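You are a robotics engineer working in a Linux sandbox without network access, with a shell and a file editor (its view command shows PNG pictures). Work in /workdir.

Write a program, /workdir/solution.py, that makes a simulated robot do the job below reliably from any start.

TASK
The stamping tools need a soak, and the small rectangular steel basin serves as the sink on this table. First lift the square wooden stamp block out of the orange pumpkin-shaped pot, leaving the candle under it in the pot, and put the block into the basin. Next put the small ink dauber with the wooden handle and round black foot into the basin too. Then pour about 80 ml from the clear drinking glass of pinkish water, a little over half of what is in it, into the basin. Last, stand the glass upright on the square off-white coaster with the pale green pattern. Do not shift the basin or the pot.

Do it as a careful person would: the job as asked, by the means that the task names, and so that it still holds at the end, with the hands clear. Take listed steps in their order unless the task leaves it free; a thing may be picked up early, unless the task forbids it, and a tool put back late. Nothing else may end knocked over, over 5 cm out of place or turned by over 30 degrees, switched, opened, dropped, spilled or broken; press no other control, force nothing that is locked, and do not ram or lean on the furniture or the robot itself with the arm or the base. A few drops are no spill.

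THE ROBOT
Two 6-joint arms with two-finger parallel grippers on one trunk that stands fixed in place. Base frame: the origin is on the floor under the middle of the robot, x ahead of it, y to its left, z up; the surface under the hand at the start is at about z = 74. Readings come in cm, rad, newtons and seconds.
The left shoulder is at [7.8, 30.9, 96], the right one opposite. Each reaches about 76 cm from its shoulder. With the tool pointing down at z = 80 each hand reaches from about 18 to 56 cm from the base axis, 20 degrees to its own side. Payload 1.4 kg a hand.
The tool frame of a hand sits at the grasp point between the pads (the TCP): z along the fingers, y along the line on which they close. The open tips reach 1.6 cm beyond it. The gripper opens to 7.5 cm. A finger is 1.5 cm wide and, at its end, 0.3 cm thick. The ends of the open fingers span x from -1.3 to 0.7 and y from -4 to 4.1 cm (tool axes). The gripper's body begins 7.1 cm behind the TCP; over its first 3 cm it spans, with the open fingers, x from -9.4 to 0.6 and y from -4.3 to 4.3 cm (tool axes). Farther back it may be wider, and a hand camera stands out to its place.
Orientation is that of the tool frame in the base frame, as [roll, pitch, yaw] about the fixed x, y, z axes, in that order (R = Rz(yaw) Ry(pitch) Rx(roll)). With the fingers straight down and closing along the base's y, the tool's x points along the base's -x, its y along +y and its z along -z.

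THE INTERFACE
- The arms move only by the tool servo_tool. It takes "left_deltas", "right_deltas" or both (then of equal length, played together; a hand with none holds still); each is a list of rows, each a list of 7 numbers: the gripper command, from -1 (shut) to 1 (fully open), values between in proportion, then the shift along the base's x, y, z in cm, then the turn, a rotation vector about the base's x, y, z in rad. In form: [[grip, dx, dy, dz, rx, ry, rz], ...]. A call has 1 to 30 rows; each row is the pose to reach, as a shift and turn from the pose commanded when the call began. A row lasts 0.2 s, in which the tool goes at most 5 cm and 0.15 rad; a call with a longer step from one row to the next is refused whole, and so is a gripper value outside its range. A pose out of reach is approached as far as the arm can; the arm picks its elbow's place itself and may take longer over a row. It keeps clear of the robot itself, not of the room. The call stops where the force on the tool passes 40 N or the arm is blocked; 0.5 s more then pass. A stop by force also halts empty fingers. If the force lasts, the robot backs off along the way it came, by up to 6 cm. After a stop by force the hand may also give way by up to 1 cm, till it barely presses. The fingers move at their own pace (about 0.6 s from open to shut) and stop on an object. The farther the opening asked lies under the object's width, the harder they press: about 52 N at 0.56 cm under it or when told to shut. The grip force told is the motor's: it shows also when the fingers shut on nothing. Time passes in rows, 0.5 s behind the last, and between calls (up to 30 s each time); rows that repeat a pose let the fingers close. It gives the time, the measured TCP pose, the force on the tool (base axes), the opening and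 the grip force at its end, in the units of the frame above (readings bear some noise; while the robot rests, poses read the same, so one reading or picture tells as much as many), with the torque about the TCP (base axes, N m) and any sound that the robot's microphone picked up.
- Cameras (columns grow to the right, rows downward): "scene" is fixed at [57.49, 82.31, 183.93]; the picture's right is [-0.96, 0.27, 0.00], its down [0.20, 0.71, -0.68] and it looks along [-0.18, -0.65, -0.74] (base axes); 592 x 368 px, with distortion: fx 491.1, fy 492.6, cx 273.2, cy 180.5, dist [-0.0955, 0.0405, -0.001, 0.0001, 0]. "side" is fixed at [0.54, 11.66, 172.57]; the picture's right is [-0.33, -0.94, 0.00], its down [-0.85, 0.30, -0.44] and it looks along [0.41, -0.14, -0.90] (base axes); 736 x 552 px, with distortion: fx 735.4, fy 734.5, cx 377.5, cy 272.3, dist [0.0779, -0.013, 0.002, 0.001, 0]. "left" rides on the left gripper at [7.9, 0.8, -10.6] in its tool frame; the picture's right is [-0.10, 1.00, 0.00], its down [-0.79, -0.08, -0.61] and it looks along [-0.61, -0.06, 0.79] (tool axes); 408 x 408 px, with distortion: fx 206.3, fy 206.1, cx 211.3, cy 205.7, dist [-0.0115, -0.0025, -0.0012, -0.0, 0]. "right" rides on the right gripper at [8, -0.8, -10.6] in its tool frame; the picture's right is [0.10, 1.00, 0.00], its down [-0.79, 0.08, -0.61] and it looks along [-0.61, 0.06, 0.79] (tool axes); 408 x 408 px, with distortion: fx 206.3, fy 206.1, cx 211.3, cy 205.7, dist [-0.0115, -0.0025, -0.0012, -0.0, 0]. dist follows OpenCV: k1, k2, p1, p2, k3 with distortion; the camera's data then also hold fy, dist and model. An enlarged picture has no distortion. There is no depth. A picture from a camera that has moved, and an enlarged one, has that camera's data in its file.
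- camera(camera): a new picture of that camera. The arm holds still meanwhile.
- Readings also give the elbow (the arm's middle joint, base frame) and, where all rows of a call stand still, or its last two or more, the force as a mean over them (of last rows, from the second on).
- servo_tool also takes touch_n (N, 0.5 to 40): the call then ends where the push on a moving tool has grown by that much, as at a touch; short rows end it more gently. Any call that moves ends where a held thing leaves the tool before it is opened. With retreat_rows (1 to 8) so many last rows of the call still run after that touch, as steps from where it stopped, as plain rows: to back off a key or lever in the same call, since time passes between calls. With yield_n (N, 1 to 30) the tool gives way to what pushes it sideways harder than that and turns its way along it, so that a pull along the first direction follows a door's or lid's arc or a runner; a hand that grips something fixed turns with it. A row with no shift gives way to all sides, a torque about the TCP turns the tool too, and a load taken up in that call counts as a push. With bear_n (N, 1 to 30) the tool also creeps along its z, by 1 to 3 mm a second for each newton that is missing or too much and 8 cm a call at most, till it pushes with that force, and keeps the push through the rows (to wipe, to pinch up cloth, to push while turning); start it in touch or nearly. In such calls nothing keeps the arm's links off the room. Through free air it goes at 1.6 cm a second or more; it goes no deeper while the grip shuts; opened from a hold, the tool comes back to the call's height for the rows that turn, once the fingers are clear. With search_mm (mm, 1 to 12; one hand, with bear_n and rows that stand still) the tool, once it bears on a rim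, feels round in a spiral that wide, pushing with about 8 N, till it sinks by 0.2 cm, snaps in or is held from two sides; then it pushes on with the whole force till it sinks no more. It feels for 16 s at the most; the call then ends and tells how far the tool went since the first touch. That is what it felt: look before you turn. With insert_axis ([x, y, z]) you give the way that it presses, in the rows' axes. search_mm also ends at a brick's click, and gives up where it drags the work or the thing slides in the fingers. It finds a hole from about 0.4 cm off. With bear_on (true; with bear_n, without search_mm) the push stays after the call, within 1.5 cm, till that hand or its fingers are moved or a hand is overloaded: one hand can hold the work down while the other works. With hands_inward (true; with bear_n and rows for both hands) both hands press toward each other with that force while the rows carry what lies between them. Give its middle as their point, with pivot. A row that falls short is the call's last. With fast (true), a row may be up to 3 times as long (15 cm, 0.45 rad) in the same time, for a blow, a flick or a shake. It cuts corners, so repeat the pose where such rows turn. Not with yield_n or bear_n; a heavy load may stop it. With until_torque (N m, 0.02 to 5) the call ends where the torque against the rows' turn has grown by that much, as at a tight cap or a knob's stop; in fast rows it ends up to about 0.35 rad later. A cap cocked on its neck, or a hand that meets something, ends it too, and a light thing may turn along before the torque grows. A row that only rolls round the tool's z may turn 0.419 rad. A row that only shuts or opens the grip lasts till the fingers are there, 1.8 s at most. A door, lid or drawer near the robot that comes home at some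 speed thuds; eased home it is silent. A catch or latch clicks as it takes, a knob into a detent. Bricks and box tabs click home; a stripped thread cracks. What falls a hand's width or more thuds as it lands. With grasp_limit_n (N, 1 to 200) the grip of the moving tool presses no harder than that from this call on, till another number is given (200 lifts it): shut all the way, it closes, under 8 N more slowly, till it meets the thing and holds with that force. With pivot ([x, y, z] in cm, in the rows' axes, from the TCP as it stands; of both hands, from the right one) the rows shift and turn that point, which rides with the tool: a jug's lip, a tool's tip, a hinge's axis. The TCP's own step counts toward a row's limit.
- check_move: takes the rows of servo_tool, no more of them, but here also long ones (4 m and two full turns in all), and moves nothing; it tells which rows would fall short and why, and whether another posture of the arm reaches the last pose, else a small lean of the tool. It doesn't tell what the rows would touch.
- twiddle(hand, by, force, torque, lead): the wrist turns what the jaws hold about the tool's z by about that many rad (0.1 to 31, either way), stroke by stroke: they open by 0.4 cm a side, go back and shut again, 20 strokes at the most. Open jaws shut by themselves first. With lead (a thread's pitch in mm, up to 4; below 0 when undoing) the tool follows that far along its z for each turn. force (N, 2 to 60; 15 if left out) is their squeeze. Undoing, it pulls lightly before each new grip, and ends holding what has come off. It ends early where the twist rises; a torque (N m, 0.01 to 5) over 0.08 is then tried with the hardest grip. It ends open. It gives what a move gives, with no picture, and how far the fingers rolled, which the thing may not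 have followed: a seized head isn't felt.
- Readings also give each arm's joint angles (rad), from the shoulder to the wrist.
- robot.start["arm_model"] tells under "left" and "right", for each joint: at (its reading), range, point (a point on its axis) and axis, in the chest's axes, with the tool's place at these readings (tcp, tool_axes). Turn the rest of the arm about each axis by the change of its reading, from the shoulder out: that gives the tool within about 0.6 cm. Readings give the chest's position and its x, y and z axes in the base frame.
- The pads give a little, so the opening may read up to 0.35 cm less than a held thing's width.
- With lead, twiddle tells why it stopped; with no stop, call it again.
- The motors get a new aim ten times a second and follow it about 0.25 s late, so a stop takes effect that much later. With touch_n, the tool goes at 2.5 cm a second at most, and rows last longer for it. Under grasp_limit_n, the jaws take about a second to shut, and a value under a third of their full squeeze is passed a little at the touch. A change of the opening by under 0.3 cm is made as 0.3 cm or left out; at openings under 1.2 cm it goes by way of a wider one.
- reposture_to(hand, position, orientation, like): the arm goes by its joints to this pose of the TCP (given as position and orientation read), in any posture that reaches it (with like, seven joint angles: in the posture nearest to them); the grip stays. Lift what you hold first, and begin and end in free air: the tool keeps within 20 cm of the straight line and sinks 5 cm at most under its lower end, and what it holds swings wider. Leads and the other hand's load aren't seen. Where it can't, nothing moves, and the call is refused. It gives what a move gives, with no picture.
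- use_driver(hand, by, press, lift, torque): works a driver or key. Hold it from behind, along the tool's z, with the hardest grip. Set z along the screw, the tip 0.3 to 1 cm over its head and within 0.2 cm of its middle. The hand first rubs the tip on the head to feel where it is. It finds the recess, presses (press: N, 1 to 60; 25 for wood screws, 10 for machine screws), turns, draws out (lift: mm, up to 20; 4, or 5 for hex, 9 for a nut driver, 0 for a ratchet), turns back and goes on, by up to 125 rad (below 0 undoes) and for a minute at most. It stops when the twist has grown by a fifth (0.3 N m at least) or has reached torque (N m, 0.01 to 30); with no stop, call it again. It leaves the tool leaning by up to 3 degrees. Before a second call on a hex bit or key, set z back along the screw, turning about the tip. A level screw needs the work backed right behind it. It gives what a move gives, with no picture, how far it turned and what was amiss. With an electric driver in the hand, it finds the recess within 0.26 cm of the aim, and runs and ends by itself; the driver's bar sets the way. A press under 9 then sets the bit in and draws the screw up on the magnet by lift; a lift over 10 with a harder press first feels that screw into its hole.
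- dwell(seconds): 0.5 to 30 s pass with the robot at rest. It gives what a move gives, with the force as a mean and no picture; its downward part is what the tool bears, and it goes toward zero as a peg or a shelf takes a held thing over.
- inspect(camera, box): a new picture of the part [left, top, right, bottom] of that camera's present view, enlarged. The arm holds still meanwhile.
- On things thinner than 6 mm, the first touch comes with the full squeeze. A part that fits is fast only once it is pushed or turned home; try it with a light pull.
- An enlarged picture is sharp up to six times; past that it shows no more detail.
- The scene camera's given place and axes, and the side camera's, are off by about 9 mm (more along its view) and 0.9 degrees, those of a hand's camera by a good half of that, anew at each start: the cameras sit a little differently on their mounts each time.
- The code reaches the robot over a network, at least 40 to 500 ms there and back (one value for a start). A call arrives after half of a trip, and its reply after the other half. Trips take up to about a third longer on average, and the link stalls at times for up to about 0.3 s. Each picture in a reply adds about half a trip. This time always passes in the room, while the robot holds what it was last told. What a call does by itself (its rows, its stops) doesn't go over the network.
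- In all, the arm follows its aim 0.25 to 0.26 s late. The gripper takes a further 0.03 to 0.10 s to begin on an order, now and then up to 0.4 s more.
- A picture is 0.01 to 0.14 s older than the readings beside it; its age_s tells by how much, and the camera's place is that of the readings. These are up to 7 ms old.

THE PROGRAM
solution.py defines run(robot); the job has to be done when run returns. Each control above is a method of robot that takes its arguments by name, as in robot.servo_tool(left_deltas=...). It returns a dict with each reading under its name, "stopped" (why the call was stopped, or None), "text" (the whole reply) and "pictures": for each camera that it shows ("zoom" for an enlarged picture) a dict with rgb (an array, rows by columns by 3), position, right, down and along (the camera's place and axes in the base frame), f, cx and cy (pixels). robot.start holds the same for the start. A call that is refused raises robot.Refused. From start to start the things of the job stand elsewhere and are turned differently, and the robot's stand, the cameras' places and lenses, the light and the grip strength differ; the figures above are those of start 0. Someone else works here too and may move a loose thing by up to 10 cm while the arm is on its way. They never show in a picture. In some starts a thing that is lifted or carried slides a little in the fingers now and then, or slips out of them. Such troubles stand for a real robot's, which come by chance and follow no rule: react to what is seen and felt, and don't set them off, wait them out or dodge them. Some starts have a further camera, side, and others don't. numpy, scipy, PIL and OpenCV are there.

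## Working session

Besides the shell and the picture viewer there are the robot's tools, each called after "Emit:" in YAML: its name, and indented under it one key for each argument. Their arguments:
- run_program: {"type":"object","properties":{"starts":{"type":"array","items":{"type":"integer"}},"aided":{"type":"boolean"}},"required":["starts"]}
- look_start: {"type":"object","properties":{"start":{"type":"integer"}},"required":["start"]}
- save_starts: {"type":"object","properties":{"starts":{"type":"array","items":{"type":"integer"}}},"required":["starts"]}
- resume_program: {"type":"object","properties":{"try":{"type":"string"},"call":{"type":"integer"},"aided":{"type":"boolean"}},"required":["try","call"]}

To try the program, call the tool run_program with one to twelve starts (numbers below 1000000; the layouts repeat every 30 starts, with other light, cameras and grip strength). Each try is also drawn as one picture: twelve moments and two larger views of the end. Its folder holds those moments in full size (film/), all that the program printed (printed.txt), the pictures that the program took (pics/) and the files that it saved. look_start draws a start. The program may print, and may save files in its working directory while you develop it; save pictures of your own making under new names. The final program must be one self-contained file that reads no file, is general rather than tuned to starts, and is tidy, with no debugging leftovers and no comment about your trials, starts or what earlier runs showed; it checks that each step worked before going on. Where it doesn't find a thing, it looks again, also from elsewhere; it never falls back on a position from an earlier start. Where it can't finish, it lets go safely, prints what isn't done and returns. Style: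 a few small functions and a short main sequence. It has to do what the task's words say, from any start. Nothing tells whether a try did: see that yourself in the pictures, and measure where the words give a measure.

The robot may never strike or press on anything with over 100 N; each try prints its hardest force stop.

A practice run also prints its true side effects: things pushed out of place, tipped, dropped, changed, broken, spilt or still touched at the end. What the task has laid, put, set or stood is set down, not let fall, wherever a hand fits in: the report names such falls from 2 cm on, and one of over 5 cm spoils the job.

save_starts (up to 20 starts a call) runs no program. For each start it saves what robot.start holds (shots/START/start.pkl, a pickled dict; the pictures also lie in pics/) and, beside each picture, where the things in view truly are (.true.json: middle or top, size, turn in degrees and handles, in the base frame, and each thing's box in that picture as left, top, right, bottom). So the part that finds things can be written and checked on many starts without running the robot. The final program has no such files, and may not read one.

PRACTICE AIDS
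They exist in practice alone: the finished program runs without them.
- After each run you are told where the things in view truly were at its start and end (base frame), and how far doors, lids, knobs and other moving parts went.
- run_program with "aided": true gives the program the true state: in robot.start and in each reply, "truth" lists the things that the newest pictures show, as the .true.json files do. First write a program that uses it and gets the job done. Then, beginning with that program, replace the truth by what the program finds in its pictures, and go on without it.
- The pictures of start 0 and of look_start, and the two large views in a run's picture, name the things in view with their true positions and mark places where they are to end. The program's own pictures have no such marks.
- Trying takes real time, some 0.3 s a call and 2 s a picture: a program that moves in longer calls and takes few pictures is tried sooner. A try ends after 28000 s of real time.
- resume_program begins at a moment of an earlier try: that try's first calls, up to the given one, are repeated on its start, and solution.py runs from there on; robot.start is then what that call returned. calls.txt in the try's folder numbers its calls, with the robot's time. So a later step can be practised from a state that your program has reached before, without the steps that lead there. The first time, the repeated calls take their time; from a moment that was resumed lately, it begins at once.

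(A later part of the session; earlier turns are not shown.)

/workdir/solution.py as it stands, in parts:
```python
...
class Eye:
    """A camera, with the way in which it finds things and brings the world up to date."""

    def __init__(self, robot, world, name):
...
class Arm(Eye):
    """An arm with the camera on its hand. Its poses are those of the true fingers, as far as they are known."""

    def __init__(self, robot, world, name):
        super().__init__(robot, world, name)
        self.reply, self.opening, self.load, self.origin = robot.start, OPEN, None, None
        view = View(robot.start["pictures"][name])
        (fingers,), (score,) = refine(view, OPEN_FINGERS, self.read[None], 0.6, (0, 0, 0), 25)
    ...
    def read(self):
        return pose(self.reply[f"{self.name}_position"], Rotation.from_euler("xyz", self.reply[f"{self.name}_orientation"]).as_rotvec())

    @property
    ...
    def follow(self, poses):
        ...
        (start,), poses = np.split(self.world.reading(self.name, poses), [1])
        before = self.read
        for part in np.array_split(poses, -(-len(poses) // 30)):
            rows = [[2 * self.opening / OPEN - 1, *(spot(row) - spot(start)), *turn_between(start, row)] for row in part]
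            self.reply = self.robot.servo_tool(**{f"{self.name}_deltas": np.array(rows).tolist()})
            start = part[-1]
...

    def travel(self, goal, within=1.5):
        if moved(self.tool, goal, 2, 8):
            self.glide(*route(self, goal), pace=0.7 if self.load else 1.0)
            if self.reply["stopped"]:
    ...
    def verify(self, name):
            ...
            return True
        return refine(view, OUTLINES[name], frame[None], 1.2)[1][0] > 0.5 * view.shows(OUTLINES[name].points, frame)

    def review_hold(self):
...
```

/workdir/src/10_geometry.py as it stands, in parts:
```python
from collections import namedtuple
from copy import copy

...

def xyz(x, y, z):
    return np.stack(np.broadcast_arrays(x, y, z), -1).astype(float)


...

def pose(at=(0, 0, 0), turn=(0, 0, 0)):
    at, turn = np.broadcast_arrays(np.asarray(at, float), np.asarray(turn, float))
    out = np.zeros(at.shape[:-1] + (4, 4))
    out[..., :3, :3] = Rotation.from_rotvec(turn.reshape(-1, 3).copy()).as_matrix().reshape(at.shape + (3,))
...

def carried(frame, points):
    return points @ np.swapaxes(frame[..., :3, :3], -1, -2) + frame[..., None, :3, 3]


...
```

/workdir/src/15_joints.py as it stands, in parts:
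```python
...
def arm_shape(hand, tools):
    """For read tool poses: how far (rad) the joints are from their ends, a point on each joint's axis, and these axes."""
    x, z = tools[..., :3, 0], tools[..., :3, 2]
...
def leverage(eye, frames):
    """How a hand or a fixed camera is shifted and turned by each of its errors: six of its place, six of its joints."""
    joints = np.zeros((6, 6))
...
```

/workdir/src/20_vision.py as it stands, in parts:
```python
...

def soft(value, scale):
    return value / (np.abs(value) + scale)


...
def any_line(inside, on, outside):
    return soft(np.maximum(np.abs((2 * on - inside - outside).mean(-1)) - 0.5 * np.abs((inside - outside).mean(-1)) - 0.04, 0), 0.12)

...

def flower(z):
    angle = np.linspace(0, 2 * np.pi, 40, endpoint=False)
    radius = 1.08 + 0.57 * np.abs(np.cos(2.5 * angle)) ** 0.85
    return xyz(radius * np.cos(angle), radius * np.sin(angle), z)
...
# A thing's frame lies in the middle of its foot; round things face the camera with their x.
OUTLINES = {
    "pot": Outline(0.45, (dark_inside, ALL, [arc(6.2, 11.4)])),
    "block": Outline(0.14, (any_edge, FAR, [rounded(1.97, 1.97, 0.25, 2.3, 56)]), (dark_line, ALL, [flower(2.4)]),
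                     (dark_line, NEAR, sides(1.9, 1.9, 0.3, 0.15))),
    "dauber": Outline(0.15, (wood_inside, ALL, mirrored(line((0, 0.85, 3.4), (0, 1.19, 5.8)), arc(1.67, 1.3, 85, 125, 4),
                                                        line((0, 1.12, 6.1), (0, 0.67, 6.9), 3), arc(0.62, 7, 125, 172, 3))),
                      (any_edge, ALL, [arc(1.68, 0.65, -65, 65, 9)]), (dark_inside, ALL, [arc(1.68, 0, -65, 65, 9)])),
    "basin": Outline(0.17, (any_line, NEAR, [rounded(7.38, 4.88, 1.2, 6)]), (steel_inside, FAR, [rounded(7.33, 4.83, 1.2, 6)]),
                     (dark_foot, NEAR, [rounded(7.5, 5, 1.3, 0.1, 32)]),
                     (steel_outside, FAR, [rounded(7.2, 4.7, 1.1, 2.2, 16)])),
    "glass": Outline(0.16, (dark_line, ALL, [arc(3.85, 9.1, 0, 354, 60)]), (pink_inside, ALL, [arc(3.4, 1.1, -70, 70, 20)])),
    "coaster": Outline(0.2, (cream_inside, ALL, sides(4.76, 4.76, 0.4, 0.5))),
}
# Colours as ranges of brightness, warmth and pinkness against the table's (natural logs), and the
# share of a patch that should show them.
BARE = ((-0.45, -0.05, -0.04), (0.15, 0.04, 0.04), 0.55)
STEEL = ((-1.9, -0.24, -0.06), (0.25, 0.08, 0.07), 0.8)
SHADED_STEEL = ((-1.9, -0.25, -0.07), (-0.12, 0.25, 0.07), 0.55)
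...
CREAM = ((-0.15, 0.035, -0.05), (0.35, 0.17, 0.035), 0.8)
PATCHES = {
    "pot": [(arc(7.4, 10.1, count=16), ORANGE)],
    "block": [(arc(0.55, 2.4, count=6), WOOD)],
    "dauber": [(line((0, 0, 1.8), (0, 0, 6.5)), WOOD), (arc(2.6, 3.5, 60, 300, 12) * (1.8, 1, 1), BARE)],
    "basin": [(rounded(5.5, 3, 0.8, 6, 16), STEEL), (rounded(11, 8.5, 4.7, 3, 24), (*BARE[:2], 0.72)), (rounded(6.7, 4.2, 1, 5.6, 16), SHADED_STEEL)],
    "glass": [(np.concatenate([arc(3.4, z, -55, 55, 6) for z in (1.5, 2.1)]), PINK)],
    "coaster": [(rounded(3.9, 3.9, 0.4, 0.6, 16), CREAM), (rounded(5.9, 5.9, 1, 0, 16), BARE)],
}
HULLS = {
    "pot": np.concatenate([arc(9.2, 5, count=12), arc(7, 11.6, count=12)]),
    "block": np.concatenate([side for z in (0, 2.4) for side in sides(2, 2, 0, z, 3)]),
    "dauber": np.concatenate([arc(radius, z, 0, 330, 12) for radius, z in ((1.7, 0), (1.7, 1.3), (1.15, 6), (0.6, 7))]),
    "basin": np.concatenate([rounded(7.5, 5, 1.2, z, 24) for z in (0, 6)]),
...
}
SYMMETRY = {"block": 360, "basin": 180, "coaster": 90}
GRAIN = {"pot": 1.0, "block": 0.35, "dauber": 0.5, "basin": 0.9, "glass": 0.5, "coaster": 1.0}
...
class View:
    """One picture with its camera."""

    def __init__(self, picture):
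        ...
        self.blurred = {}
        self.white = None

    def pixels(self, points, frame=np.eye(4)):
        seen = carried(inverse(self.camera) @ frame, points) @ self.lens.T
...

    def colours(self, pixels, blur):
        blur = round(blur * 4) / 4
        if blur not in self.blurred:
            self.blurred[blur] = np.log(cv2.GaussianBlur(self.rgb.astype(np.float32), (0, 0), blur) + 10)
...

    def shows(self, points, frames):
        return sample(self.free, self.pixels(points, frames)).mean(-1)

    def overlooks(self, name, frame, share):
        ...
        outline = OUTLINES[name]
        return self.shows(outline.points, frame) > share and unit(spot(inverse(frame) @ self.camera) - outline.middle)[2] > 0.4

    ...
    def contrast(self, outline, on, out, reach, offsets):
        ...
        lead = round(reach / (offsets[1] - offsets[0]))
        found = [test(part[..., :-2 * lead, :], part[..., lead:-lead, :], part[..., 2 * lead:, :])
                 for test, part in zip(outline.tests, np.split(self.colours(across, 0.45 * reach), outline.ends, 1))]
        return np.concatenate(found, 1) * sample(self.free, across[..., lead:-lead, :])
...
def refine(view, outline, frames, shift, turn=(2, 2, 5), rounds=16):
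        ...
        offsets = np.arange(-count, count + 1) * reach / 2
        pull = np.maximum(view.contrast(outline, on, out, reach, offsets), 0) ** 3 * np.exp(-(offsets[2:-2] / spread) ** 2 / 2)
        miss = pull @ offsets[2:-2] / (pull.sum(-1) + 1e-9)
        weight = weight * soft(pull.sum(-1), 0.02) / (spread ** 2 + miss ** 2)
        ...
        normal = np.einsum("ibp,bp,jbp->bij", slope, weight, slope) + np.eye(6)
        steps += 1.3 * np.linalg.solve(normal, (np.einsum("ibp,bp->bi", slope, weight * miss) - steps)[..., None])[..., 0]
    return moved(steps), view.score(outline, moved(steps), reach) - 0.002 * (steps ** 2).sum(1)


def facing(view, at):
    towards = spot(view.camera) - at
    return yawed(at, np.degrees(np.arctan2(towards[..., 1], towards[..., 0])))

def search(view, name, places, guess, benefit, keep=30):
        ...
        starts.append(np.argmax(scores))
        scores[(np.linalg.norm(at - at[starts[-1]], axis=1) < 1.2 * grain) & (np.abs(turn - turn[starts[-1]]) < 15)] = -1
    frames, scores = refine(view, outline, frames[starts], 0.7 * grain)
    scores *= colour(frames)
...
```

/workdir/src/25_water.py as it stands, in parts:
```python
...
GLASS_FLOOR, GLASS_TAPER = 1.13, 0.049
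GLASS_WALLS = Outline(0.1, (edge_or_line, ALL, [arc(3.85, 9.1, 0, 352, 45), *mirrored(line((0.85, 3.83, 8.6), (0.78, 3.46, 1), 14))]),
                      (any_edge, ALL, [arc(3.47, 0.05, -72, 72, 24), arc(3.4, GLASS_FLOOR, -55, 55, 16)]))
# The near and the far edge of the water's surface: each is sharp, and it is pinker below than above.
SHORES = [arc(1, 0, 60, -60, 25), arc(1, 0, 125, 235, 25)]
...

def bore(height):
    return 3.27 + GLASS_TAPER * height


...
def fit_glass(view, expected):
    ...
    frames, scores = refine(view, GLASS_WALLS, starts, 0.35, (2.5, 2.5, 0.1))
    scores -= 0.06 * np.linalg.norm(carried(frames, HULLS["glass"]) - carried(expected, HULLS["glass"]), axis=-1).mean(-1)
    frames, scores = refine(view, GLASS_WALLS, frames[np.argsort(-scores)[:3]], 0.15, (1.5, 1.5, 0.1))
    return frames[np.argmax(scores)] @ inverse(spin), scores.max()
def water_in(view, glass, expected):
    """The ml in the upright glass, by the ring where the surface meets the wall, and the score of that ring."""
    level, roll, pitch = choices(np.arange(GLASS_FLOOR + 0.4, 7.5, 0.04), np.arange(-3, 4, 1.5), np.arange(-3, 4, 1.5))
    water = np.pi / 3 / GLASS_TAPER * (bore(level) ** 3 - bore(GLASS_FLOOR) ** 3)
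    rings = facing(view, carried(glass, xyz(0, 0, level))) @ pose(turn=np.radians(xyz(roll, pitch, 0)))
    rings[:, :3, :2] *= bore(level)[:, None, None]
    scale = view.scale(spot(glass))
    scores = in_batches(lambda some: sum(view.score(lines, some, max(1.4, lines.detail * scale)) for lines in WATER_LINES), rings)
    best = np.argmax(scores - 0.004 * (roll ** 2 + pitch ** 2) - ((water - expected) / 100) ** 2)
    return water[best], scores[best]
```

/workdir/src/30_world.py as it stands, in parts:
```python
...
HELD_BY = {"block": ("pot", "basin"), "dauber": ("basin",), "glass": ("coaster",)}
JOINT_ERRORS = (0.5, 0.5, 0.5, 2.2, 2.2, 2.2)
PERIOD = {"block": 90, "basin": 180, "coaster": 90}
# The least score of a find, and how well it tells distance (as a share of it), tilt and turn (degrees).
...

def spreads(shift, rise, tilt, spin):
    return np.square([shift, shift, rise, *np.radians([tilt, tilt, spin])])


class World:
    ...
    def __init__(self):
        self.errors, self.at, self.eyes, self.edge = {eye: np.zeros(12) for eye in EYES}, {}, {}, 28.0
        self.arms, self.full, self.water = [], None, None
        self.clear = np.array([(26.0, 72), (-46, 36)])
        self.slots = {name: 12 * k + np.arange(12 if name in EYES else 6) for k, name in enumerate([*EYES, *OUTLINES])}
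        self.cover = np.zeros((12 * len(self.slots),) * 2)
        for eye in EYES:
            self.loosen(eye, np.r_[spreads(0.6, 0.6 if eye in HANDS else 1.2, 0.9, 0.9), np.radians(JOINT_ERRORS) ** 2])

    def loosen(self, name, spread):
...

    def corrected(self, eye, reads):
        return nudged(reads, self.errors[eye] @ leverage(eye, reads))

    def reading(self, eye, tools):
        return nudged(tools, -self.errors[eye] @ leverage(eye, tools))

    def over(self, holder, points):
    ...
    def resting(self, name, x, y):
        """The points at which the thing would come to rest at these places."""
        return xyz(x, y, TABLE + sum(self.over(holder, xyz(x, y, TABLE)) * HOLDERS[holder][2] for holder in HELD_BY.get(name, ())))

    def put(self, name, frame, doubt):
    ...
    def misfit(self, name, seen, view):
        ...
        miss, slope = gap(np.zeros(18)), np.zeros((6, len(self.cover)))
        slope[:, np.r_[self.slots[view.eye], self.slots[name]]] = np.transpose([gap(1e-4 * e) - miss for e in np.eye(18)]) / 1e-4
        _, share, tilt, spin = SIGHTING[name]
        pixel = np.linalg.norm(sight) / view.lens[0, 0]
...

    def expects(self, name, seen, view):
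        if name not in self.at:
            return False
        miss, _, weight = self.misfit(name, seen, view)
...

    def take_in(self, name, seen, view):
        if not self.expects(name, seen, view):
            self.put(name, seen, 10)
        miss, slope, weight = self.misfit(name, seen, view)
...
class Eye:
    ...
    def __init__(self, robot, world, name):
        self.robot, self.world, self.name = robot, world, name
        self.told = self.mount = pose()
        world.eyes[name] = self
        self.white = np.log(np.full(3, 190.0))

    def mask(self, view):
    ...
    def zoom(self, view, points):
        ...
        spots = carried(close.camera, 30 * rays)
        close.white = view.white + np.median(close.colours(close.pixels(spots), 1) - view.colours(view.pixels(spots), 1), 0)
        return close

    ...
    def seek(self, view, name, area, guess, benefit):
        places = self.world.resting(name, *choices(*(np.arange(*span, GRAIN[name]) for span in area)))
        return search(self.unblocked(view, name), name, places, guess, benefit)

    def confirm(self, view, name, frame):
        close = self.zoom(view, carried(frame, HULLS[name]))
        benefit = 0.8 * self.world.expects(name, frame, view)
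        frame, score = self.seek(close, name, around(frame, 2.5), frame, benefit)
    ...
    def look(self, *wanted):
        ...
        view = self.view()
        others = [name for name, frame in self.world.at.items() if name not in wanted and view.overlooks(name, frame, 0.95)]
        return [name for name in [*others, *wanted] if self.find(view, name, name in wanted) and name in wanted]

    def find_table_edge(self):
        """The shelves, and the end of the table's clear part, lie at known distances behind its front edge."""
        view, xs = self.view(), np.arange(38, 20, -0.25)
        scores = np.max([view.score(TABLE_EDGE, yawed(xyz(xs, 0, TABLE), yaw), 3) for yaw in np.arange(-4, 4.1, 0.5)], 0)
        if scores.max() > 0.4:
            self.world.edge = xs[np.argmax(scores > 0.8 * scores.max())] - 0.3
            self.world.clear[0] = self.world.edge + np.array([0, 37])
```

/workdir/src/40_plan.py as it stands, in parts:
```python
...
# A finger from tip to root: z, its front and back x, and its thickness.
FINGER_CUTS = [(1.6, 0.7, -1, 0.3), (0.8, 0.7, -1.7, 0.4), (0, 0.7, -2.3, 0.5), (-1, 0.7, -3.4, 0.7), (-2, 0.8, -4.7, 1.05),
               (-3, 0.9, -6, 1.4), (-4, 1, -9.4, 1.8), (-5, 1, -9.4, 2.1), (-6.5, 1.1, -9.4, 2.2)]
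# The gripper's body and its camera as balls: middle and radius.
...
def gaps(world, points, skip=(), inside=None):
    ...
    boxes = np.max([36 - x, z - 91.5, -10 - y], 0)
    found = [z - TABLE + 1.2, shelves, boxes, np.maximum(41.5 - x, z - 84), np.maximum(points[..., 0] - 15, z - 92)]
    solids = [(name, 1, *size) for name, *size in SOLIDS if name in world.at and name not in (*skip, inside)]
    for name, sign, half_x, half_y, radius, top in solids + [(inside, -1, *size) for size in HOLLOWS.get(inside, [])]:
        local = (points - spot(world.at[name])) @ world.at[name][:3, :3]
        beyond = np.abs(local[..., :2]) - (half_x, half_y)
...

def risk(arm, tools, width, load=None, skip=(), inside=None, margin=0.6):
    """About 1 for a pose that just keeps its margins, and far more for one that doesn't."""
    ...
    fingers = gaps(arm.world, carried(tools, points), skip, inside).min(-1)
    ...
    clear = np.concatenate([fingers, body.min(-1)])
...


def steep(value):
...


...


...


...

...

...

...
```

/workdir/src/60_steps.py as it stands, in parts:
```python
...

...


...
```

```bash
cd /workdir && python - <<'E'
from ed import sub
# ---- geometry
sub('10','from collections import namedtuple\n','''"""Puts the stamp block and the dauber into the basin, pours 80 ml on them, and stands the glass on its coaster.

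Things are found by fitting their outlines to the pictures. A filter joins these sightings and learns from them how far
the hands truly are from their readings. Each grip and each place is planned round what has been seen, and looked at
again from close by before the hand goes down. Lengths are in cm. The main sequence is at the end.
"""
from collections import namedtuple
''')
sub('10','def xyz(x, y, z):\n    return','def xyz(x, y, z):\n    """Points from coordinates, each a number or an array."""\n    return')
sub('10','def pose(at=(0, 0, 0), turn=(0, 0, 0)):\n','def pose(at=(0, 0, 0), turn=(0, 0, 0)):\n    """The pose with that origin and that rotation vector."""\n')
sub('10','def carried(frame, points):\n','def carried(frame, points):\n    """Where points lie that ride with the frame."""\n')
# ---- joints
sub('15','''"""For read tool poses: how far (rad) the joints are from their ends, a point on each joint's axis, and these axes."""''',
 '''"""For tool poses as read: the least room (rad) of any joint to its end, a point on each axis, and the axes."""''')
sub('15','''"""How a hand or a fixed camera is shifted and turned by each of its errors: six of its place, six of its joints."""''',
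 '''"""How a hand or a camera is shifted and turned by each of its errors: six of its place, six of its joints."""''')
# ---- vision
sub('20','def soft(value, scale):\n','def soft(value, scale):\n    """The value squeezed to between -1 and 1."""\n')
sub('20','''    return soft(np.maximum(np.abs((2 * on - inside - outside).mean(-1)) - 0.5 * np.abs((inside - outside).mean(-1)) - 0.04, 0), 0.12)''',
'''    ridge, step = np.abs((2 * on - inside - outside).mean(-1)), np.abs((inside - outside).mean(-1))
    return soft(np.maximum(ridge - 0.5 * step - 0.04, 0), 0.12)''')
sub('20','''def flower(z):
''','''def flower(z):
    """The print on the block's top."""
''')
s=open('src/20_vision.py').read()
a=s.index('OUTLINES = {'); b=s.index('# Colours as ranges')
s=s[:a]+'''OUTLINES = {
    "pot": Outline(0.45, (dark_inside, ALL, [arc(6.2, 11.4)])),
    "block": Outline(
        0.14, (any_edge, FAR, [rounded(1.97, 1.97, 0.25, 2.3, 56)]), (dark_line, ALL, [flower(2.4)]),
        (dark_line, NEAR, sides(1.9, 1.9, 0.3, 0.15))),
    "dauber": Outline(
        0.15, (wood_inside, ALL, mirrored(line((0, 0.85, 3.4), (0, 1.19, 5.8)), arc(1.67, 1.3, 85, 125, 4),
                                          line((0, 1.12, 6.1), (0, 0.67, 6.9), 3), arc(0.62, 7, 125, 172, 3))),
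        (any_edge, ALL, [arc(1.68, 0.65, -65, 65, 9)]), (dark_inside, ALL, [arc(1.68, 0, -65, 65, 9)])),
    "basin": Outline(
        0.17, (any_line, NEAR, [rounded(7.38, 4.88, 1.2, 6)]), (steel_inside, FAR, [rounded(7.33, 4.83, 1.2, 6)]),
        (dark_foot, NEAR, [rounded(7.5, 5, 1.3, 0.1, 32)]), (steel_outside, FAR, [rounded(7.2, 4.7, 1.1, 2.2, 16)])),
    "glass": Outline(
        0.16, (dark_line, ALL, [arc(3.85, 9.1, 0, 354, 60)]), (pink_inside, ALL, [arc(3.4, 1.1, -70, 70, 20)])),
    "coaster": Outline(0.2, (cream_inside, ALL, sides(4.76, 4.76, 0.4, 0.5))),
}
'''+s[b:]
open('src/20_vision.py','w').write(s)
sub('20','PATCHES = {\n','# The colours on each thing and round it.\nPATCHES = {\n')
sub('20','''(rounded(11, 8.5, 4.7, 3, 24), (*BARE[:2], 0.72)), (rounded(6.7''','''(rounded(11, 8.5, 4.7, 3, 24), (*BARE[:2], 0.72)),
              (rounded(6.7''')
sub('20','HULLS = {\n','# Points that enclose each thing.\nHULLS = {\n')
sub('20','''np.concatenate([arc(radius, z, 0, 330, 12) for radius, z in ((1.7, 0)''','''np.concatenate([arc(r, z, 0, 330, 12) for r, z in ((1.7, 0)''')
sub('20','SYMMETRY = {','# The turn after which an outline repeats, and the spacing of the places at which it is sought.\nSYMMETRY = {')
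sub('20','''    """One picture with its camera."""
''','''    """One picture with its camera, and a mask of what is free of the hand and its load."""
''')
sub('20','''        self.white = None

''','''        self.white = self.eye = self.read = self.mount = None

''')
sub('20','''    def colours(self, pixels, blur):
''','''    def colours(self, pixels, blur):
        """The log colours at these pixels."""
''')
sub('20','''    def shows(self, points, frames):
''','''    def shows(self, points, frames):
        """The share of the points that is in view at each of the frames."""
''')
sub('20','''        return self.shows(outline.points, frame) > share and unit(spot(inverse(frame) @ self.camera) - outline.middle)[2] > 0.4''',
'''        sight = unit(spot(inverse(frame) @ self.camera) - outline.middle)
        return self.shows(outline.points, frame) > share and sight[2] > 0.4''')
sub('20','''        found = [test(part[..., :-2 * lead, :], part[..., lead:-lead, :], part[..., 2 * lead:, :])
                 for test, part in zip(outline.tests, np.split(self.colours(across, 0.45 * reach), outline.ends, 1))]''',
'''        parts = np.split(self.colours(across, 0.45 * reach), outline.ends, 1)
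        found = [test(part[..., :-2 * lead, :], part[..., lead:-lead, :], part[..., 2 * lead:, :])
                 for test, part in zip(outline.tests, parts)]''')
sub('20','''        pull = np.maximum(view.contrast(outline, on, out, reach, offsets), 0) ** 3 * np.exp(-(offsets[2:-2] / spread) ** 2 / 2)
''','''        nearness = np.exp(-(offsets[2:-2] / spread) ** 2 / 2)
        pull = np.maximum(view.contrast(outline, on, out, reach, offsets), 0) ** 3 * nearness
''')
sub('20','''        steps += 1.3 * np.linalg.solve(normal, (np.einsum("ibp,bp->bi", slope, weight * miss) - steps)[..., None])[..., 0]
''','''        wanted = np.einsum("ibp,bp->bi", slope, weight * miss) - steps
        steps += 1.3 * np.linalg.solve(normal, wanted[..., None])[..., 0]
''')
sub('20','''def facing(view, at):
''','''def facing(view, at):
    """Upright frames whose x points to the camera."""
''')
sub('20','''        scores[(np.linalg.norm(at - at[starts[-1]], axis=1) < 1.2 * grain) & (np.abs(turn - turn[starts[-1]]) < 15)] = -1
''','''        near = np.linalg.norm(at - at[starts[-1]], axis=1) < 1.2 * grain
        scores[near & (np.abs(turn - turn[starts[-1]]) < 15)] = -1
''')
# ---- water
sub('25','''GLASS_WALLS = Outline(0.1, (edge_or_line, ALL, [arc(3.85, 9.1, 0, 352, 45), *mirrored(line((0.85, 3.83, 8.6), (0.78, 3.46, 1), 14))]),
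                      (any_edge, ALL,''','''GLASS_WALLS = Outline(
    0.1, (edge_or_line, ALL, [arc(3.85, 9.1, 0, 352, 45), *mirrored(line((0.85, 3.83, 8.6), (0.78, 3.46, 1), 14))]),
    (any_edge, ALL,''')
sub('25','def bore(height):\n','def bore(height):\n    """The inner radius of the glass."""\n')
sub('25','''    scores -= 0.06 * np.linalg.norm(carried(frames, HULLS["glass"]) - carried(expected, HULLS["glass"]), axis=-1).mean(-1)
''','''    scores -= 0.06 * np.linalg.norm(carried(frames - expected, HULLS["glass"]), axis=-1).mean(-1)
''')
sub('25','''    level, roll, pitch = choices(np.arange(GLASS_FLOOR + 0.4, 7.5, 0.04), np.arange(-3, 4, 1.5), np.arange(-3, 4, 1.5))
''','''    level, roll, pitch = choices(np.arange(GLASS_FLOOR + 0.4, 7.5, 0.04), *[np.arange(-3, 4, 1.5)] * 2)
''')
sub('25','''    scale = view.scale(spot(glass))
    scores = in_batches(lambda some: sum(view.score(lines, some, max(1.4, lines.detail * scale)) for lines in WATER_LINES), rings)
''','''    scores = 0
    for lines in WATER_LINES:
        reach = max(1.4, lines.detail * view.scale(spot(glass)))
        scores = scores + in_batches(lambda some: view.score(lines, some, reach), rings)
''')
# ---- world
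sub('30','''JOINT_ERRORS = (0.5, 0.5, 0.5, 2.2, 2.2, 2.2)
''','''# How far (degrees) each joint may be from its reading, and the turn after which a thing fits the same way.
JOINT_ERRORS = (0.5, 0.5, 0.5, 2.2, 2.2, 2.2)
''')
sub('30','''

def spreads(shift, rise, tilt, spin):
''','''# The x at which the table's front edge is sought, from far to near.
EDGES = np.arange(38, 20, -0.25)


def spreads(shift, rise, tilt, spin):
    """The six variances of a pose.""" 
'''.replace('""" \n','"""\n'))
sub('30','''        self.errors, self.at, self.eyes, self.edge = {eye: np.zeros(12) for eye in EYES}, {}, {}, 28.0
        self.arms, self.full, self.water = [], None, None
        self.clear = np.array([(26.0, 72), (-46, 36)])
        self.slots = {name: 12 * k + np.arange(12 if name in EYES else 6) for k, name in enumerate([*EYES, *OUTLINES])}
        self.cover = np.zeros((12 * len(self.slots),) * 2)
        for eye in EYES:
            self.loosen(eye, np.r_[spreads(0.6, 0.6 if eye in HANDS else 1.2, 0.9, 0.9), np.radians(JOINT_ERRORS) ** 2])
''','''        self.eyes, self.arms = {}, []
        self.at, self.errors = {}, {eye: np.zeros(12) for eye in EYES}
        self.edge, self.full, self.water = EDGES.min(), None, None
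        self.slots = {name: 12 * k + np.arange(12 if name in EYES else 6) for k, name in enumerate([*EYES, *OUTLINES])}
        self.cover = np.zeros((12 * len(self.slots),) * 2)
        for eye in EYES:
            place = spreads(0.6, 0.6 if eye in HANDS else 1.2, 0.9, 0.9)
            self.loosen(eye, np.r_[place, np.radians(JOINT_ERRORS) ** 2])

    @property
    def clear(self):
        """The spans in x and y of the table's clear part."""
        return np.array([(self.edge, self.edge + 37), (-46, 36)])
''')
sub('30','''    def corrected(self, eye, reads):
''','''    def corrected(self, eye, reads):
        """The true poses for these readings."""
''')
sub('30','''    def reading(self, eye, tools):
''','''    def reading(self, eye, tools):
        """The readings for these true poses."""
''')
sub('30','''        return xyz(x, y, TABLE + sum(self.over(holder, xyz(x, y, TABLE)) * HOLDERS[holder][2] for holder in HELD_BY.get(name, ())))
''','''        heights = [self.over(holder, xyz(x, y, TABLE)) * HOLDERS[holder][2] for holder in HELD_BY.get(name, ())]
        return xyz(x, y, TABLE + sum(heights))
''')
sub('30','''        slope[:, np.r_[self.slots[view.eye], self.slots[name]]] = np.transpose([gap(1e-4 * e) - miss for e in np.eye(18)]) / 1e-4
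''','''        slots = np.r_[self.slots[view.eye], self.slots[name]]
        slope[:, slots] = np.transpose([gap(step) - miss for step in 1e-4 * np.eye(18)]) / 1e-4
''')
sub('30','''    def expects(self, name, seen, view):
''','''    def expects(self, name, seen, view):
        """Whether the sighting agrees with what is known."""
''')
sub('30','''    def take_in(self, name, seen, view):
''','''    def take_in(self, name, seen, view):
        """Brings everything up to date; a thing seen where it wasn't expected has been moved."""
''')
sub('30','''        self.told = self.mount = pose()
        world.eyes[name] = self
        self.white = np.log(np.full(3, 190.0))
''','''        self.told = self.mount = pose()
        self.load, self.white = None, np.log(np.full(3, 190.0))
        world.eyes[name] = self
''')
sub('30','''        close.white = view.white + np.median(close.colours(close.pixels(spots), 1) - view.colours(view.pixels(spots), 1), 0)
''','''        exposure = close.colours(close.pixels(spots), 1) - view.colours(view.pixels(spots), 1)
        close.white = view.white + np.median(exposure, 0)
''')
sub('30','''np.arange(*span, GRAIN[name]) for span in area''','''np.arange(low, high + 0.1, GRAIN[name]) for low, high in area''')
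sub('30','''    def confirm(self, view, name, frame):
''','''    def confirm(self, view, name, frame):
        """Checks a find in an enlarged picture, and takes it in if it holds."""
''')
sub('30','''        others = [name for name, frame in self.world.at.items() if name not in wanted and view.overlooks(name, frame, 0.95)]
        return [name for name in [*others, *wanted] if self.find(view, name, name in wanted) and name in wanted]
''','''        for name in [name for name, frame in self.world.at.items() if view.overlooks(name, frame, 0.95)]:
            if name not in wanted:
                self.find(view, name, False)
        return [name for name in wanted if self.find(view, name, True)]
''')
s=open('src/30_world.py').read()
a=s.index('    def find_table_edge')
s=s[:a]+'''    def find_table_edge(self):
        """The shelves, and the end of the table's clear part, lie at known distances behind its front edge."""
        view, yaws = self.view(), np.arange(-4, 4.1, 0.5)
        scores = np.max([view.score(TABLE_EDGE, yawed(xyz(EDGES, 0, TABLE), yaw), 3) for yaw in yaws], 0)
        if found := scores.max() > 0.4:
            self.world.edge = EDGES[np.argmax(scores > 0.8 * scores.max())] - 0.3
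        return found
'''
open('src/30_world.py','w').write(s)
E
for f in src/[1-3]*.py; do awk -v f=$f 'length>120{print f":"NR": "$0}' $f; done
```

```text
src/20_vision.py:148:     return cv2.remap(image, flat, None, cv2.INTER_LINEAR, borderMode=border).reshape(pixels.shape[:-1] + image.shape[2:])
```

```bash
cd /workdir && python - <<'E'
from ed import sub
sub('20','''    return cv2.remap(image, flat, None, cv2.INTER_LINEAR, borderMode=border).reshape(pixels.shape[:-1] + image.shape[2:])
''','''    found = cv2.remap(image, flat, None, cv2.INTER_LINEAR, borderMode=border)
    return found.reshape(pixels.shape[:-1] + image.shape[2:])
''')
sub('30','''    """A camera, with the way in which it finds things and brings the world up to date."""
''','''    """A camera that finds things. On a hand, told and mount are its pose in the tool frame, as told and as measured."""
''')
# ---- plan
sub('40','''FINGER_CUTS = [(1.6, 0.7, -1, 0.3), (0.8, 0.7, -1.7, 0.4), (0, 0.7, -2.3, 0.5), (-1, 0.7, -3.4, 0.7), (-2, 0.8, -4.7, 1.05),
               (-3, 0.9, -6, 1.4),''','''FINGER_CUTS = [(1.6, 0.7, -1, 0.3), (0.8, 0.7, -1.7, 0.4), (0, 0.7, -2.3, 0.5), (-1, 0.7, -3.4, 0.7),
               (-2, 0.8, -4.7, 1.05), (-3, 0.9, -6, 1.4),''')
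sub('40','''    found = [z - TABLE + 1.2, shelves, boxes, np.maximum(41.5 - x, z - 84), np.maximum(points[..., 0] - 15, z - 92)]
    solids = [(name, 1, *size) for name, *size in SOLIDS if name in world.at and name not in (*skip, inside)]
    for name, sign, half_x, half_y, radius, top in solids + [(inside, -1, *size) for size in HOLLOWS.get(inside, [])]:
''','''    back, trunk = np.maximum(41.5 - x, z - 84), np.maximum(points[..., 0] - 15, z - 92)
    found = [z - TABLE + 1.2, shelves, boxes, back, trunk]
    solids = [(name, 1, *size) for name, *size in SOLIDS if name in world.at and name not in (*skip, inside)]
    hollows = [(inside, -1, *size) for size in HOLLOWS.get(inside, [])]
    for name, sign, half_x, half_y, radius, top in solids + hollows:
''')
sub('40','''    body = gaps(arm.world, np.concatenate([carried(tools, BODY[:, :3]), motors], -2), skip) - np.r_[BODY[:, 3], [3.4] * 4]
    clear = np.concatenate([fingers, body.min(-1)])
''','''    balls, radii = np.concatenate([carried(tools, BODY[:, :3]), motors], -2), np.r_[BODY[:, 3], [3.4] * 4]
    clear = np.concatenate([fingers, (gaps(arm.world, balls, skip) - radii).min(-1)])
''')
sub('40','''

def steep(value):
    return np.exp(np.minimum(value, 4)) * np.maximum(value - 3, 1)
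''','')
sub('40','''def risk(arm,''','''def steep(value):
    return np.exp(np.minimum(value, 4)) * np.maximum(value - 3, 1)


def risk(arm,''')
sub('40','''        tools = np.concatenate([between(a, b, np.arange(1, count + 1) / count) for (a, b), count in zip(legs, (5, 14, 5))])
        length = sum(np.linalg.norm(spot(b) - spot(a)) for a, b in legs)
        best.append((risk(arm, tools[:-1], arm.width, arm.load, margin=1.8).sum() + 0.04 * length, len(best), vias))
    return [*min(best)[2], goal]
''','''        tools = np.concatenate([between(*ends, np.arange(1, n + 1) / n) for ends, n in zip(legs, (5, 14, 5))])
        length = sum(np.linalg.norm(spot(b) - spot(a)) for a, b in legs)
        options.append((risk(arm, tools[:-1], arm.width, arm.load, margin=1.8).sum() + 0.04 * length, vias))
    return [*min(options, key=lambda option: option[0])[1], goal]
''')
sub('40','start, best = arm.tool, []','start, options = arm.tool, []')
s=open('src/40_plan.py').read()
a=s.index('def viewpoint'); b=s.index('# For each thing: the height at which it is held')
s=s[:a]+'''def viewpoint(arm, name, goal, tried=()):
    """A pose near the goal from which the camera looks down on the thing; after vain tries, a new and wider view."""
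    thing = arm.world.at[name]
    up, back, side, dip, swing = choices(np.arange(2, 23, 2.5), np.arange(-3, 19, 3), np.arange(-9, 10, 3),
                                         [0, 11, 22], [-35, 0, 35])
    tools = raised(goal, up, back) @ pose(xyz(0, side, 0), xyz(0, np.radians(dip), 0))
    tools = yawed(spot(thing), swing) @ pose(-spot(thing)) @ tools
    cameras = spot(tools @ arm.mount)
    sight = cameras - carried(thing, OUTLINES[name].middle[None])
    points = np.concatenate([1.15 * HULLS[name], arc(3 + 5 * len(tried), 2, count=18)])
    costs = risk(arm, tools, arm.width, arm.load, margin=2.2) + np.maximum(TABLE + 13 - spot(tools)[:, 2], 0)
    costs += 12 * (1 - arm.blank_view().shows(points, inverse(tools) @ thing))
    costs += 8 * np.maximum(0.68 - unit(sight)[:, 2], 0) + 0.08 * np.linalg.norm(sight, axis=1)
    costs += 0.02 * dip + 0.015 * np.abs(swing)
    for tool in tried:
        costs += np.maximum(5 - 0.5 * np.linalg.norm(cameras - spot(tool @ arm.mount), axis=1), 0)
    return tools[np.argmin(costs)]


'''+s[b:]
open('src/40_plan.py','w').write(s)
sub('40','''# the least and the greatest width of a good grip, and how far it is lifted.
Grip = namedtuple("Grip", "height pad opening least most lift")
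GRIPS = {"block": Grip(1.8, (-0.3, 0, 0.7), 5.8, 3.4, 4.6, 6.5),
         "dauber": Grip(5.4, (-0.3, 0, 0.7), 4.8, 1.5, 2.7, 4.0),
         "glass": Grip(6.75, (0, 0, 0), 3.8, 0.5, 1.3, 3.0)}
''','''# the least and the greatest width of a good grip, how far it is lifted, and the opening to let go with.
Grip = namedtuple("Grip", "height pad opening least most lift release")
GRIPS = {"block": Grip(1.8, (-0.3, 0, 0.7), 5.8, 3.4, 4.6, 6.5, 4.7),
         "dauber": Grip(5.4, (-0.3, 0, 0.7), 4.8, 1.5, 2.7, 4.0, 3.2),
         "glass": Grip(6.75, (0, 0, 0), 3.8, 0.5, 1.3, 3.0, 3.8)}
''')
sub('40','''    costs = sum(risk(arm, raised(tools, up), grip.opening, skip=[name], inside=inside) for up in (0, max(HOVER, grip.lift)))
''','''    costs = sum(risk(arm, raised(tools, up), grip.opening, None, [name], inside) for up in (0, max(HOVER, grip.lift)))
''')
sub('40','''def cheapest(costs, *options):
''','''def cheapest(costs, *options):
    """A plan: the least of the costs, followed by the poses that go with it."""
''')
sub('40','''"""The tool pose that tips the glass along the spout's x, its lip above the spout and its lowest edge level with it."""''',
'''"""The tool pose that tips the glass along the spout's x, with its lip above the spout and its foot level with it."""''')
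sub('40','''    way, skew, v, aside, low = choices([0, 180], np.arange(-30, 31, 10), [-1, 0, 1], np.arange(-72, 73, 12), [7.5, 9])
''','''    way, skew, v, aside, low = choices([0, 180], np.arange(-30, 31, 10), [-1, 0, 1], np.arange(-72, 73, 12), [7.5, 9])
''')
sub('40','''        costs += steep((1.8 - np.linalg.norm((drips - spot(world.at["dauber"]))[..., :2], axis=-1).min(1)) / 0.6)
''','''        to_dauber = np.linalg.norm((drips - spot(world.at["dauber"]))[..., :2], axis=-1).min(1)
        costs += steep((1.8 - to_dauber) / 0.6)
''')
sub('40','''                options.append((cost, len(options), arm, held))''','''                options.append((cost, arm, held))''')
sub('40','''    return min(options)[2:]''','''    return min(options, key=lambda option: option[0])[1:]''')
# ---- arm
sub('50','''        self.reply, self.opening, self.load, self.origin = robot.start, OPEN, None, None
''','''        self.reply, self.opening, self.origin = robot.start, OPEN, None
''')
sub('50','''    """An arm with the camera on its hand. Its poses are those of the true fingers, as far as they are known."""
''','''    """An arm with the camera on its hand. Its poses are those of the true fingers, as far as they are known.

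    Its load is the name of what it holds, with the pose of that in the tool frame; origin is where it was taken from.
    """
''')
sub('50','''        return pose(self.reply[f"{self.name}_position"], Rotation.from_euler("xyz", self.reply[f"{self.name}_orientation"]).as_rotvec())
''','''        turn = Rotation.from_euler("xyz", self.reply[f"{self.name}_orientation"])
        return pose(self.reply[f"{self.name}_position"], turn.as_rotvec())
''')
sub('50','''        before = self.read
        for part in np.array_split(poses, -(-len(poses) // 30)):
            rows = [[2 * self.opening / OPEN - 1, *(spot(row) - spot(start)), *turn_between(start, row)] for row in part]
''','''        before, grip = self.read, 2 * self.opening / OPEN - 1
        for part in np.array_split(poses, -(-len(poses) // 30)):
            rows = [[grip, *(spot(row) - spot(start)), *turn_between(start, row)] for row in part]
''')
sub('50','''    def travel(self, goal, within=1.5):
''','''    def travel(self, goal, within=1.5):
        """Goes to the goal round whatever is in the way."""
''')
sub('50','''        return refine(view, OUTLINES[name], frame[None], 1.2)[1][0] > 0.5 * view.shows(OUTLINES[name].points, frame)
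''','''        _, (score,) = refine(view, OUTLINES[name], frame[None], 1.2)
        return score > 0.5 * view.shows(OUTLINES[name].points, frame)
''')
# ---- steps
s=open('src/60_steps.py').read()
a=s.index('LOOKOUTS ='); b=s.index('def approach')
s=s[:a]+'''LOOKOUTS = [("right", tool_pose((31, -12, 105), 8, 18)), ("left", tool_pose((32, 14, 106), -12, 20)),
            ("right", tool_pose((37, -16, 106), 0, 28)), ("right", tool_pose((30, -20, 98), 0, 10)),
            ("side", None), ("scene", None)]
WOOD_IN_BASIN = [(xyz(*choices(np.arange(-7, 7.1, 0.25), np.arange(-4.5, 4.6, 0.25), 6)), (*WOOD[:2], 0.02))]
DOSE = 80


def park(world, but=None):
    for arm in world.arms:
        if arm is not but and moved(arm.tool, PARK[arm.name], 12, 12):
            arm.travel(PARK[arm.name], 3)


def lookouts(world, first=0):
    """The free cameras one after the other, each brought to where it overlooks the table."""
    for name, place in LOOKOUTS[first:]:
        eye = world.eyes.get(name)
        if eye and not eye.load:
            if place is not None:
                park(world, eye)
                eye.travel(place, 3)
            yield eye


def survey(world, *names):
    """Looks from one place after the other until all of these things are known."""
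    for eye in lookouts(world):
        eye.look(*(name for name in names if name not in world.at))
        if all(name in world.at for name in names):
            return
    raise Trouble(f"not found: {', '.join(name for name in names if name not in world.at)}")


def find_again(world, name):
    """Seeks a thing afresh, all over the table."""
    known = world.at.pop(name)
    try:
        survey(world, name)
    finally:
        world.at.setdefault(name, known)


def look_round(world):
    if not any(eye.find_table_edge() for eye in lookouts(world)):
        raise Trouble("the table's edge doesn't show")
    survey(world, "pot", "basin", "dauber", "glass", "coaster")
    world.put("block", world.at["pot"], 8)
    next(lookouts(world, 1)).look("block")


'''+s[b:]
open('src/60_steps.py','w').write(s)
sub('60','''"""Brings the hand over the first pose of the plan, looking twice on the way; gives its poses as last corrected."""''',
'''"""Brings the hand over the plan's first pose, looking twice on the way; gives its poses as last corrected."""''')
sub('60','''"""Lowers the open fingers round the thing and shuts them; their width tells whether they must sit higher or deeper."""''',
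'''"""Lowers the fingers round the thing and shuts them; their width tells whether they must sit higher or deeper."""''')
sub('60','''def set_down(arm, goal):
''','''def set_down(arm, goal):
    """Lowers the load until it rests, lets go of it, and draws back to where it can be seen."""
''')
sub('60','''arm.grip(GRIPS[name].opening if name == "glass" else arm.width + 1)''','''arm.grip(max(GRIPS[name].release, arm.width + 0.6))''')
sub('60','''def into_basin(world, name):
''','''def into_basin(world, name):
    """Puts the thing into the basin, and checks that its wood shows there."""
''')
sub('60','''def water_held(arm, expected):
''','''def water_held(arm, expected):
    """The ml in the glass that the hand holds."""
''')
s=open('src/60_steps.py').read()
a=s.index('def pour(world)'); b=s.index('def onto_coaster')
s=s[:a]+'''def pour(world):
    """Pours a little short of the dose, reads the level, and makes up what is missing."""
    arm = pick_up(world, "glass")
    check_pinch(arm)
    _, spout = approach(arm, "basin", lambda: plan_pour(arm, arm.load[1]), 0)
    world.water = water_held(arm, world.water or 1.75 * DOSE)
    world.full = world.full or world.water
    keep, offset = world.full - DOSE, -3
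    for _ in range(5):
        if world.water > keep + 5:
            check_pinch(arm)
            reached = tip(arm, spout, tilt_keeping(world.water), tilt_keeping(keep) + offset)
            world.water = water_held(arm, min(world.water, keep + 10))
            offset = 0.8 * np.clip(reached - tilt_keeping(world.water), -8, 12)
    if world.water > keep + 10:
        raise Trouble("too little water comes out")


'''+s[b:]
a=s.index('def run(robot)')
s=s[:a]+'''def run(robot):
    world = World()
    world.arms = [Arm(robot, world, hand) for hand in HANDS]
    for camera in set(robot.start["pictures"]) & {"side", "scene"}:
        Eye(robot, world, camera)
    steps = [("finding the things", look_round),
             ("the block into the basin", into_basin, "block"),
             ("the dauber into the basin", into_basin, "dauber"),
             ("the pouring", pour),
             ("the glass onto the coaster", onto_coaster)]
    while steps and persist(robot, world, *steps[0][1:]):
        steps.pop(0)
    persist(robot, world, let_go)
    if steps:
        print(f"Not done: {', '.join(step[0] for step in steps)}.")
    else:
        print(f"Done, with {world.full - world.water:.0f} ml poured.")
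'''
open('src/60_steps.py','w').write(s)
sub('60','''def onto_coaster(world):
''','''def onto_coaster(world):
    """Stands the glass on the coaster, and checks that all of its foot is on it."""
''')
E
for f in src/[1-6]*.py; do awk -v f=$f 'length>120{print f":"NR": "$0}' $f; done; ./build.sh dev
python - <<'E'
import ast,re
s=open('/workdir/solution.py').read().split('# DEV APPENDIX')[0]
t=ast.parse(s)
names=set()
for n in ast.walk(t):
    if isinstance(n,(ast.FunctionDef,ast.ClassDef)): names.add(n.name)
for n in t.body:
    if isinstance(n,ast.Assign):
        for x in ast.walk(n.targets[0]):
            if isinstance(x,ast.Name): names.add(x.id)
print([n for n in names if len(re.findall(r'\b'+n+r'\b',s))<2])
E
```

```text
src/40_plan.py:12:                (-2, 0.8, -4.7, 1.05), (-3, 0.9, -6, 1.4), (-4, 1, -9.4, 1.8), (-5, 1, -9.4, 2.1), (-6.5, 1.1, -9.4, 2.2)]
src/40_plan.py:163:     """The tool pose that tips the glass along the spout's x, with its lip above the spout and its foot level with it."""
1540 lines
['run', 'tilt_of']
```

```bash
cd /workdir && python - <<'E'
from ed import sub
sub('40','''               (-2, 0.8, -4.7, 1.05), (-3, 0.9, -6, 1.4), (-4, 1, -9.4, 1.8), (-5, 1, -9.4, 2.1), (-6.5, 1.1, -9.4, 2.2)]''',
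'''               (-2, 0.8, -4.7, 1.05), (-3, 0.9, -6, 1.4), (-4, 1, -9.4, 1.8), (-5, 1, -9.4, 2.1),
               (-6.5, 1.1, -9.4, 2.2)]''')
sub('40','''"""The tool pose that tips the glass along the spout's x, with its lip above the spout and its foot level with it."""''',
'''"""The tool pose that tips the glass along the spout's x, its lip above the spout and its foot level with it."""''')
t='''def tilt_of(frame):
    return np.degrees(np.arccos(np.clip(frame[..., 2, 2], -1, 1)))


'''
sub('10',t,'')
sub('90','def _hp(t):',t+'def _hp(t):')
E
./build.sh dev
```

```text
1541 lines
```

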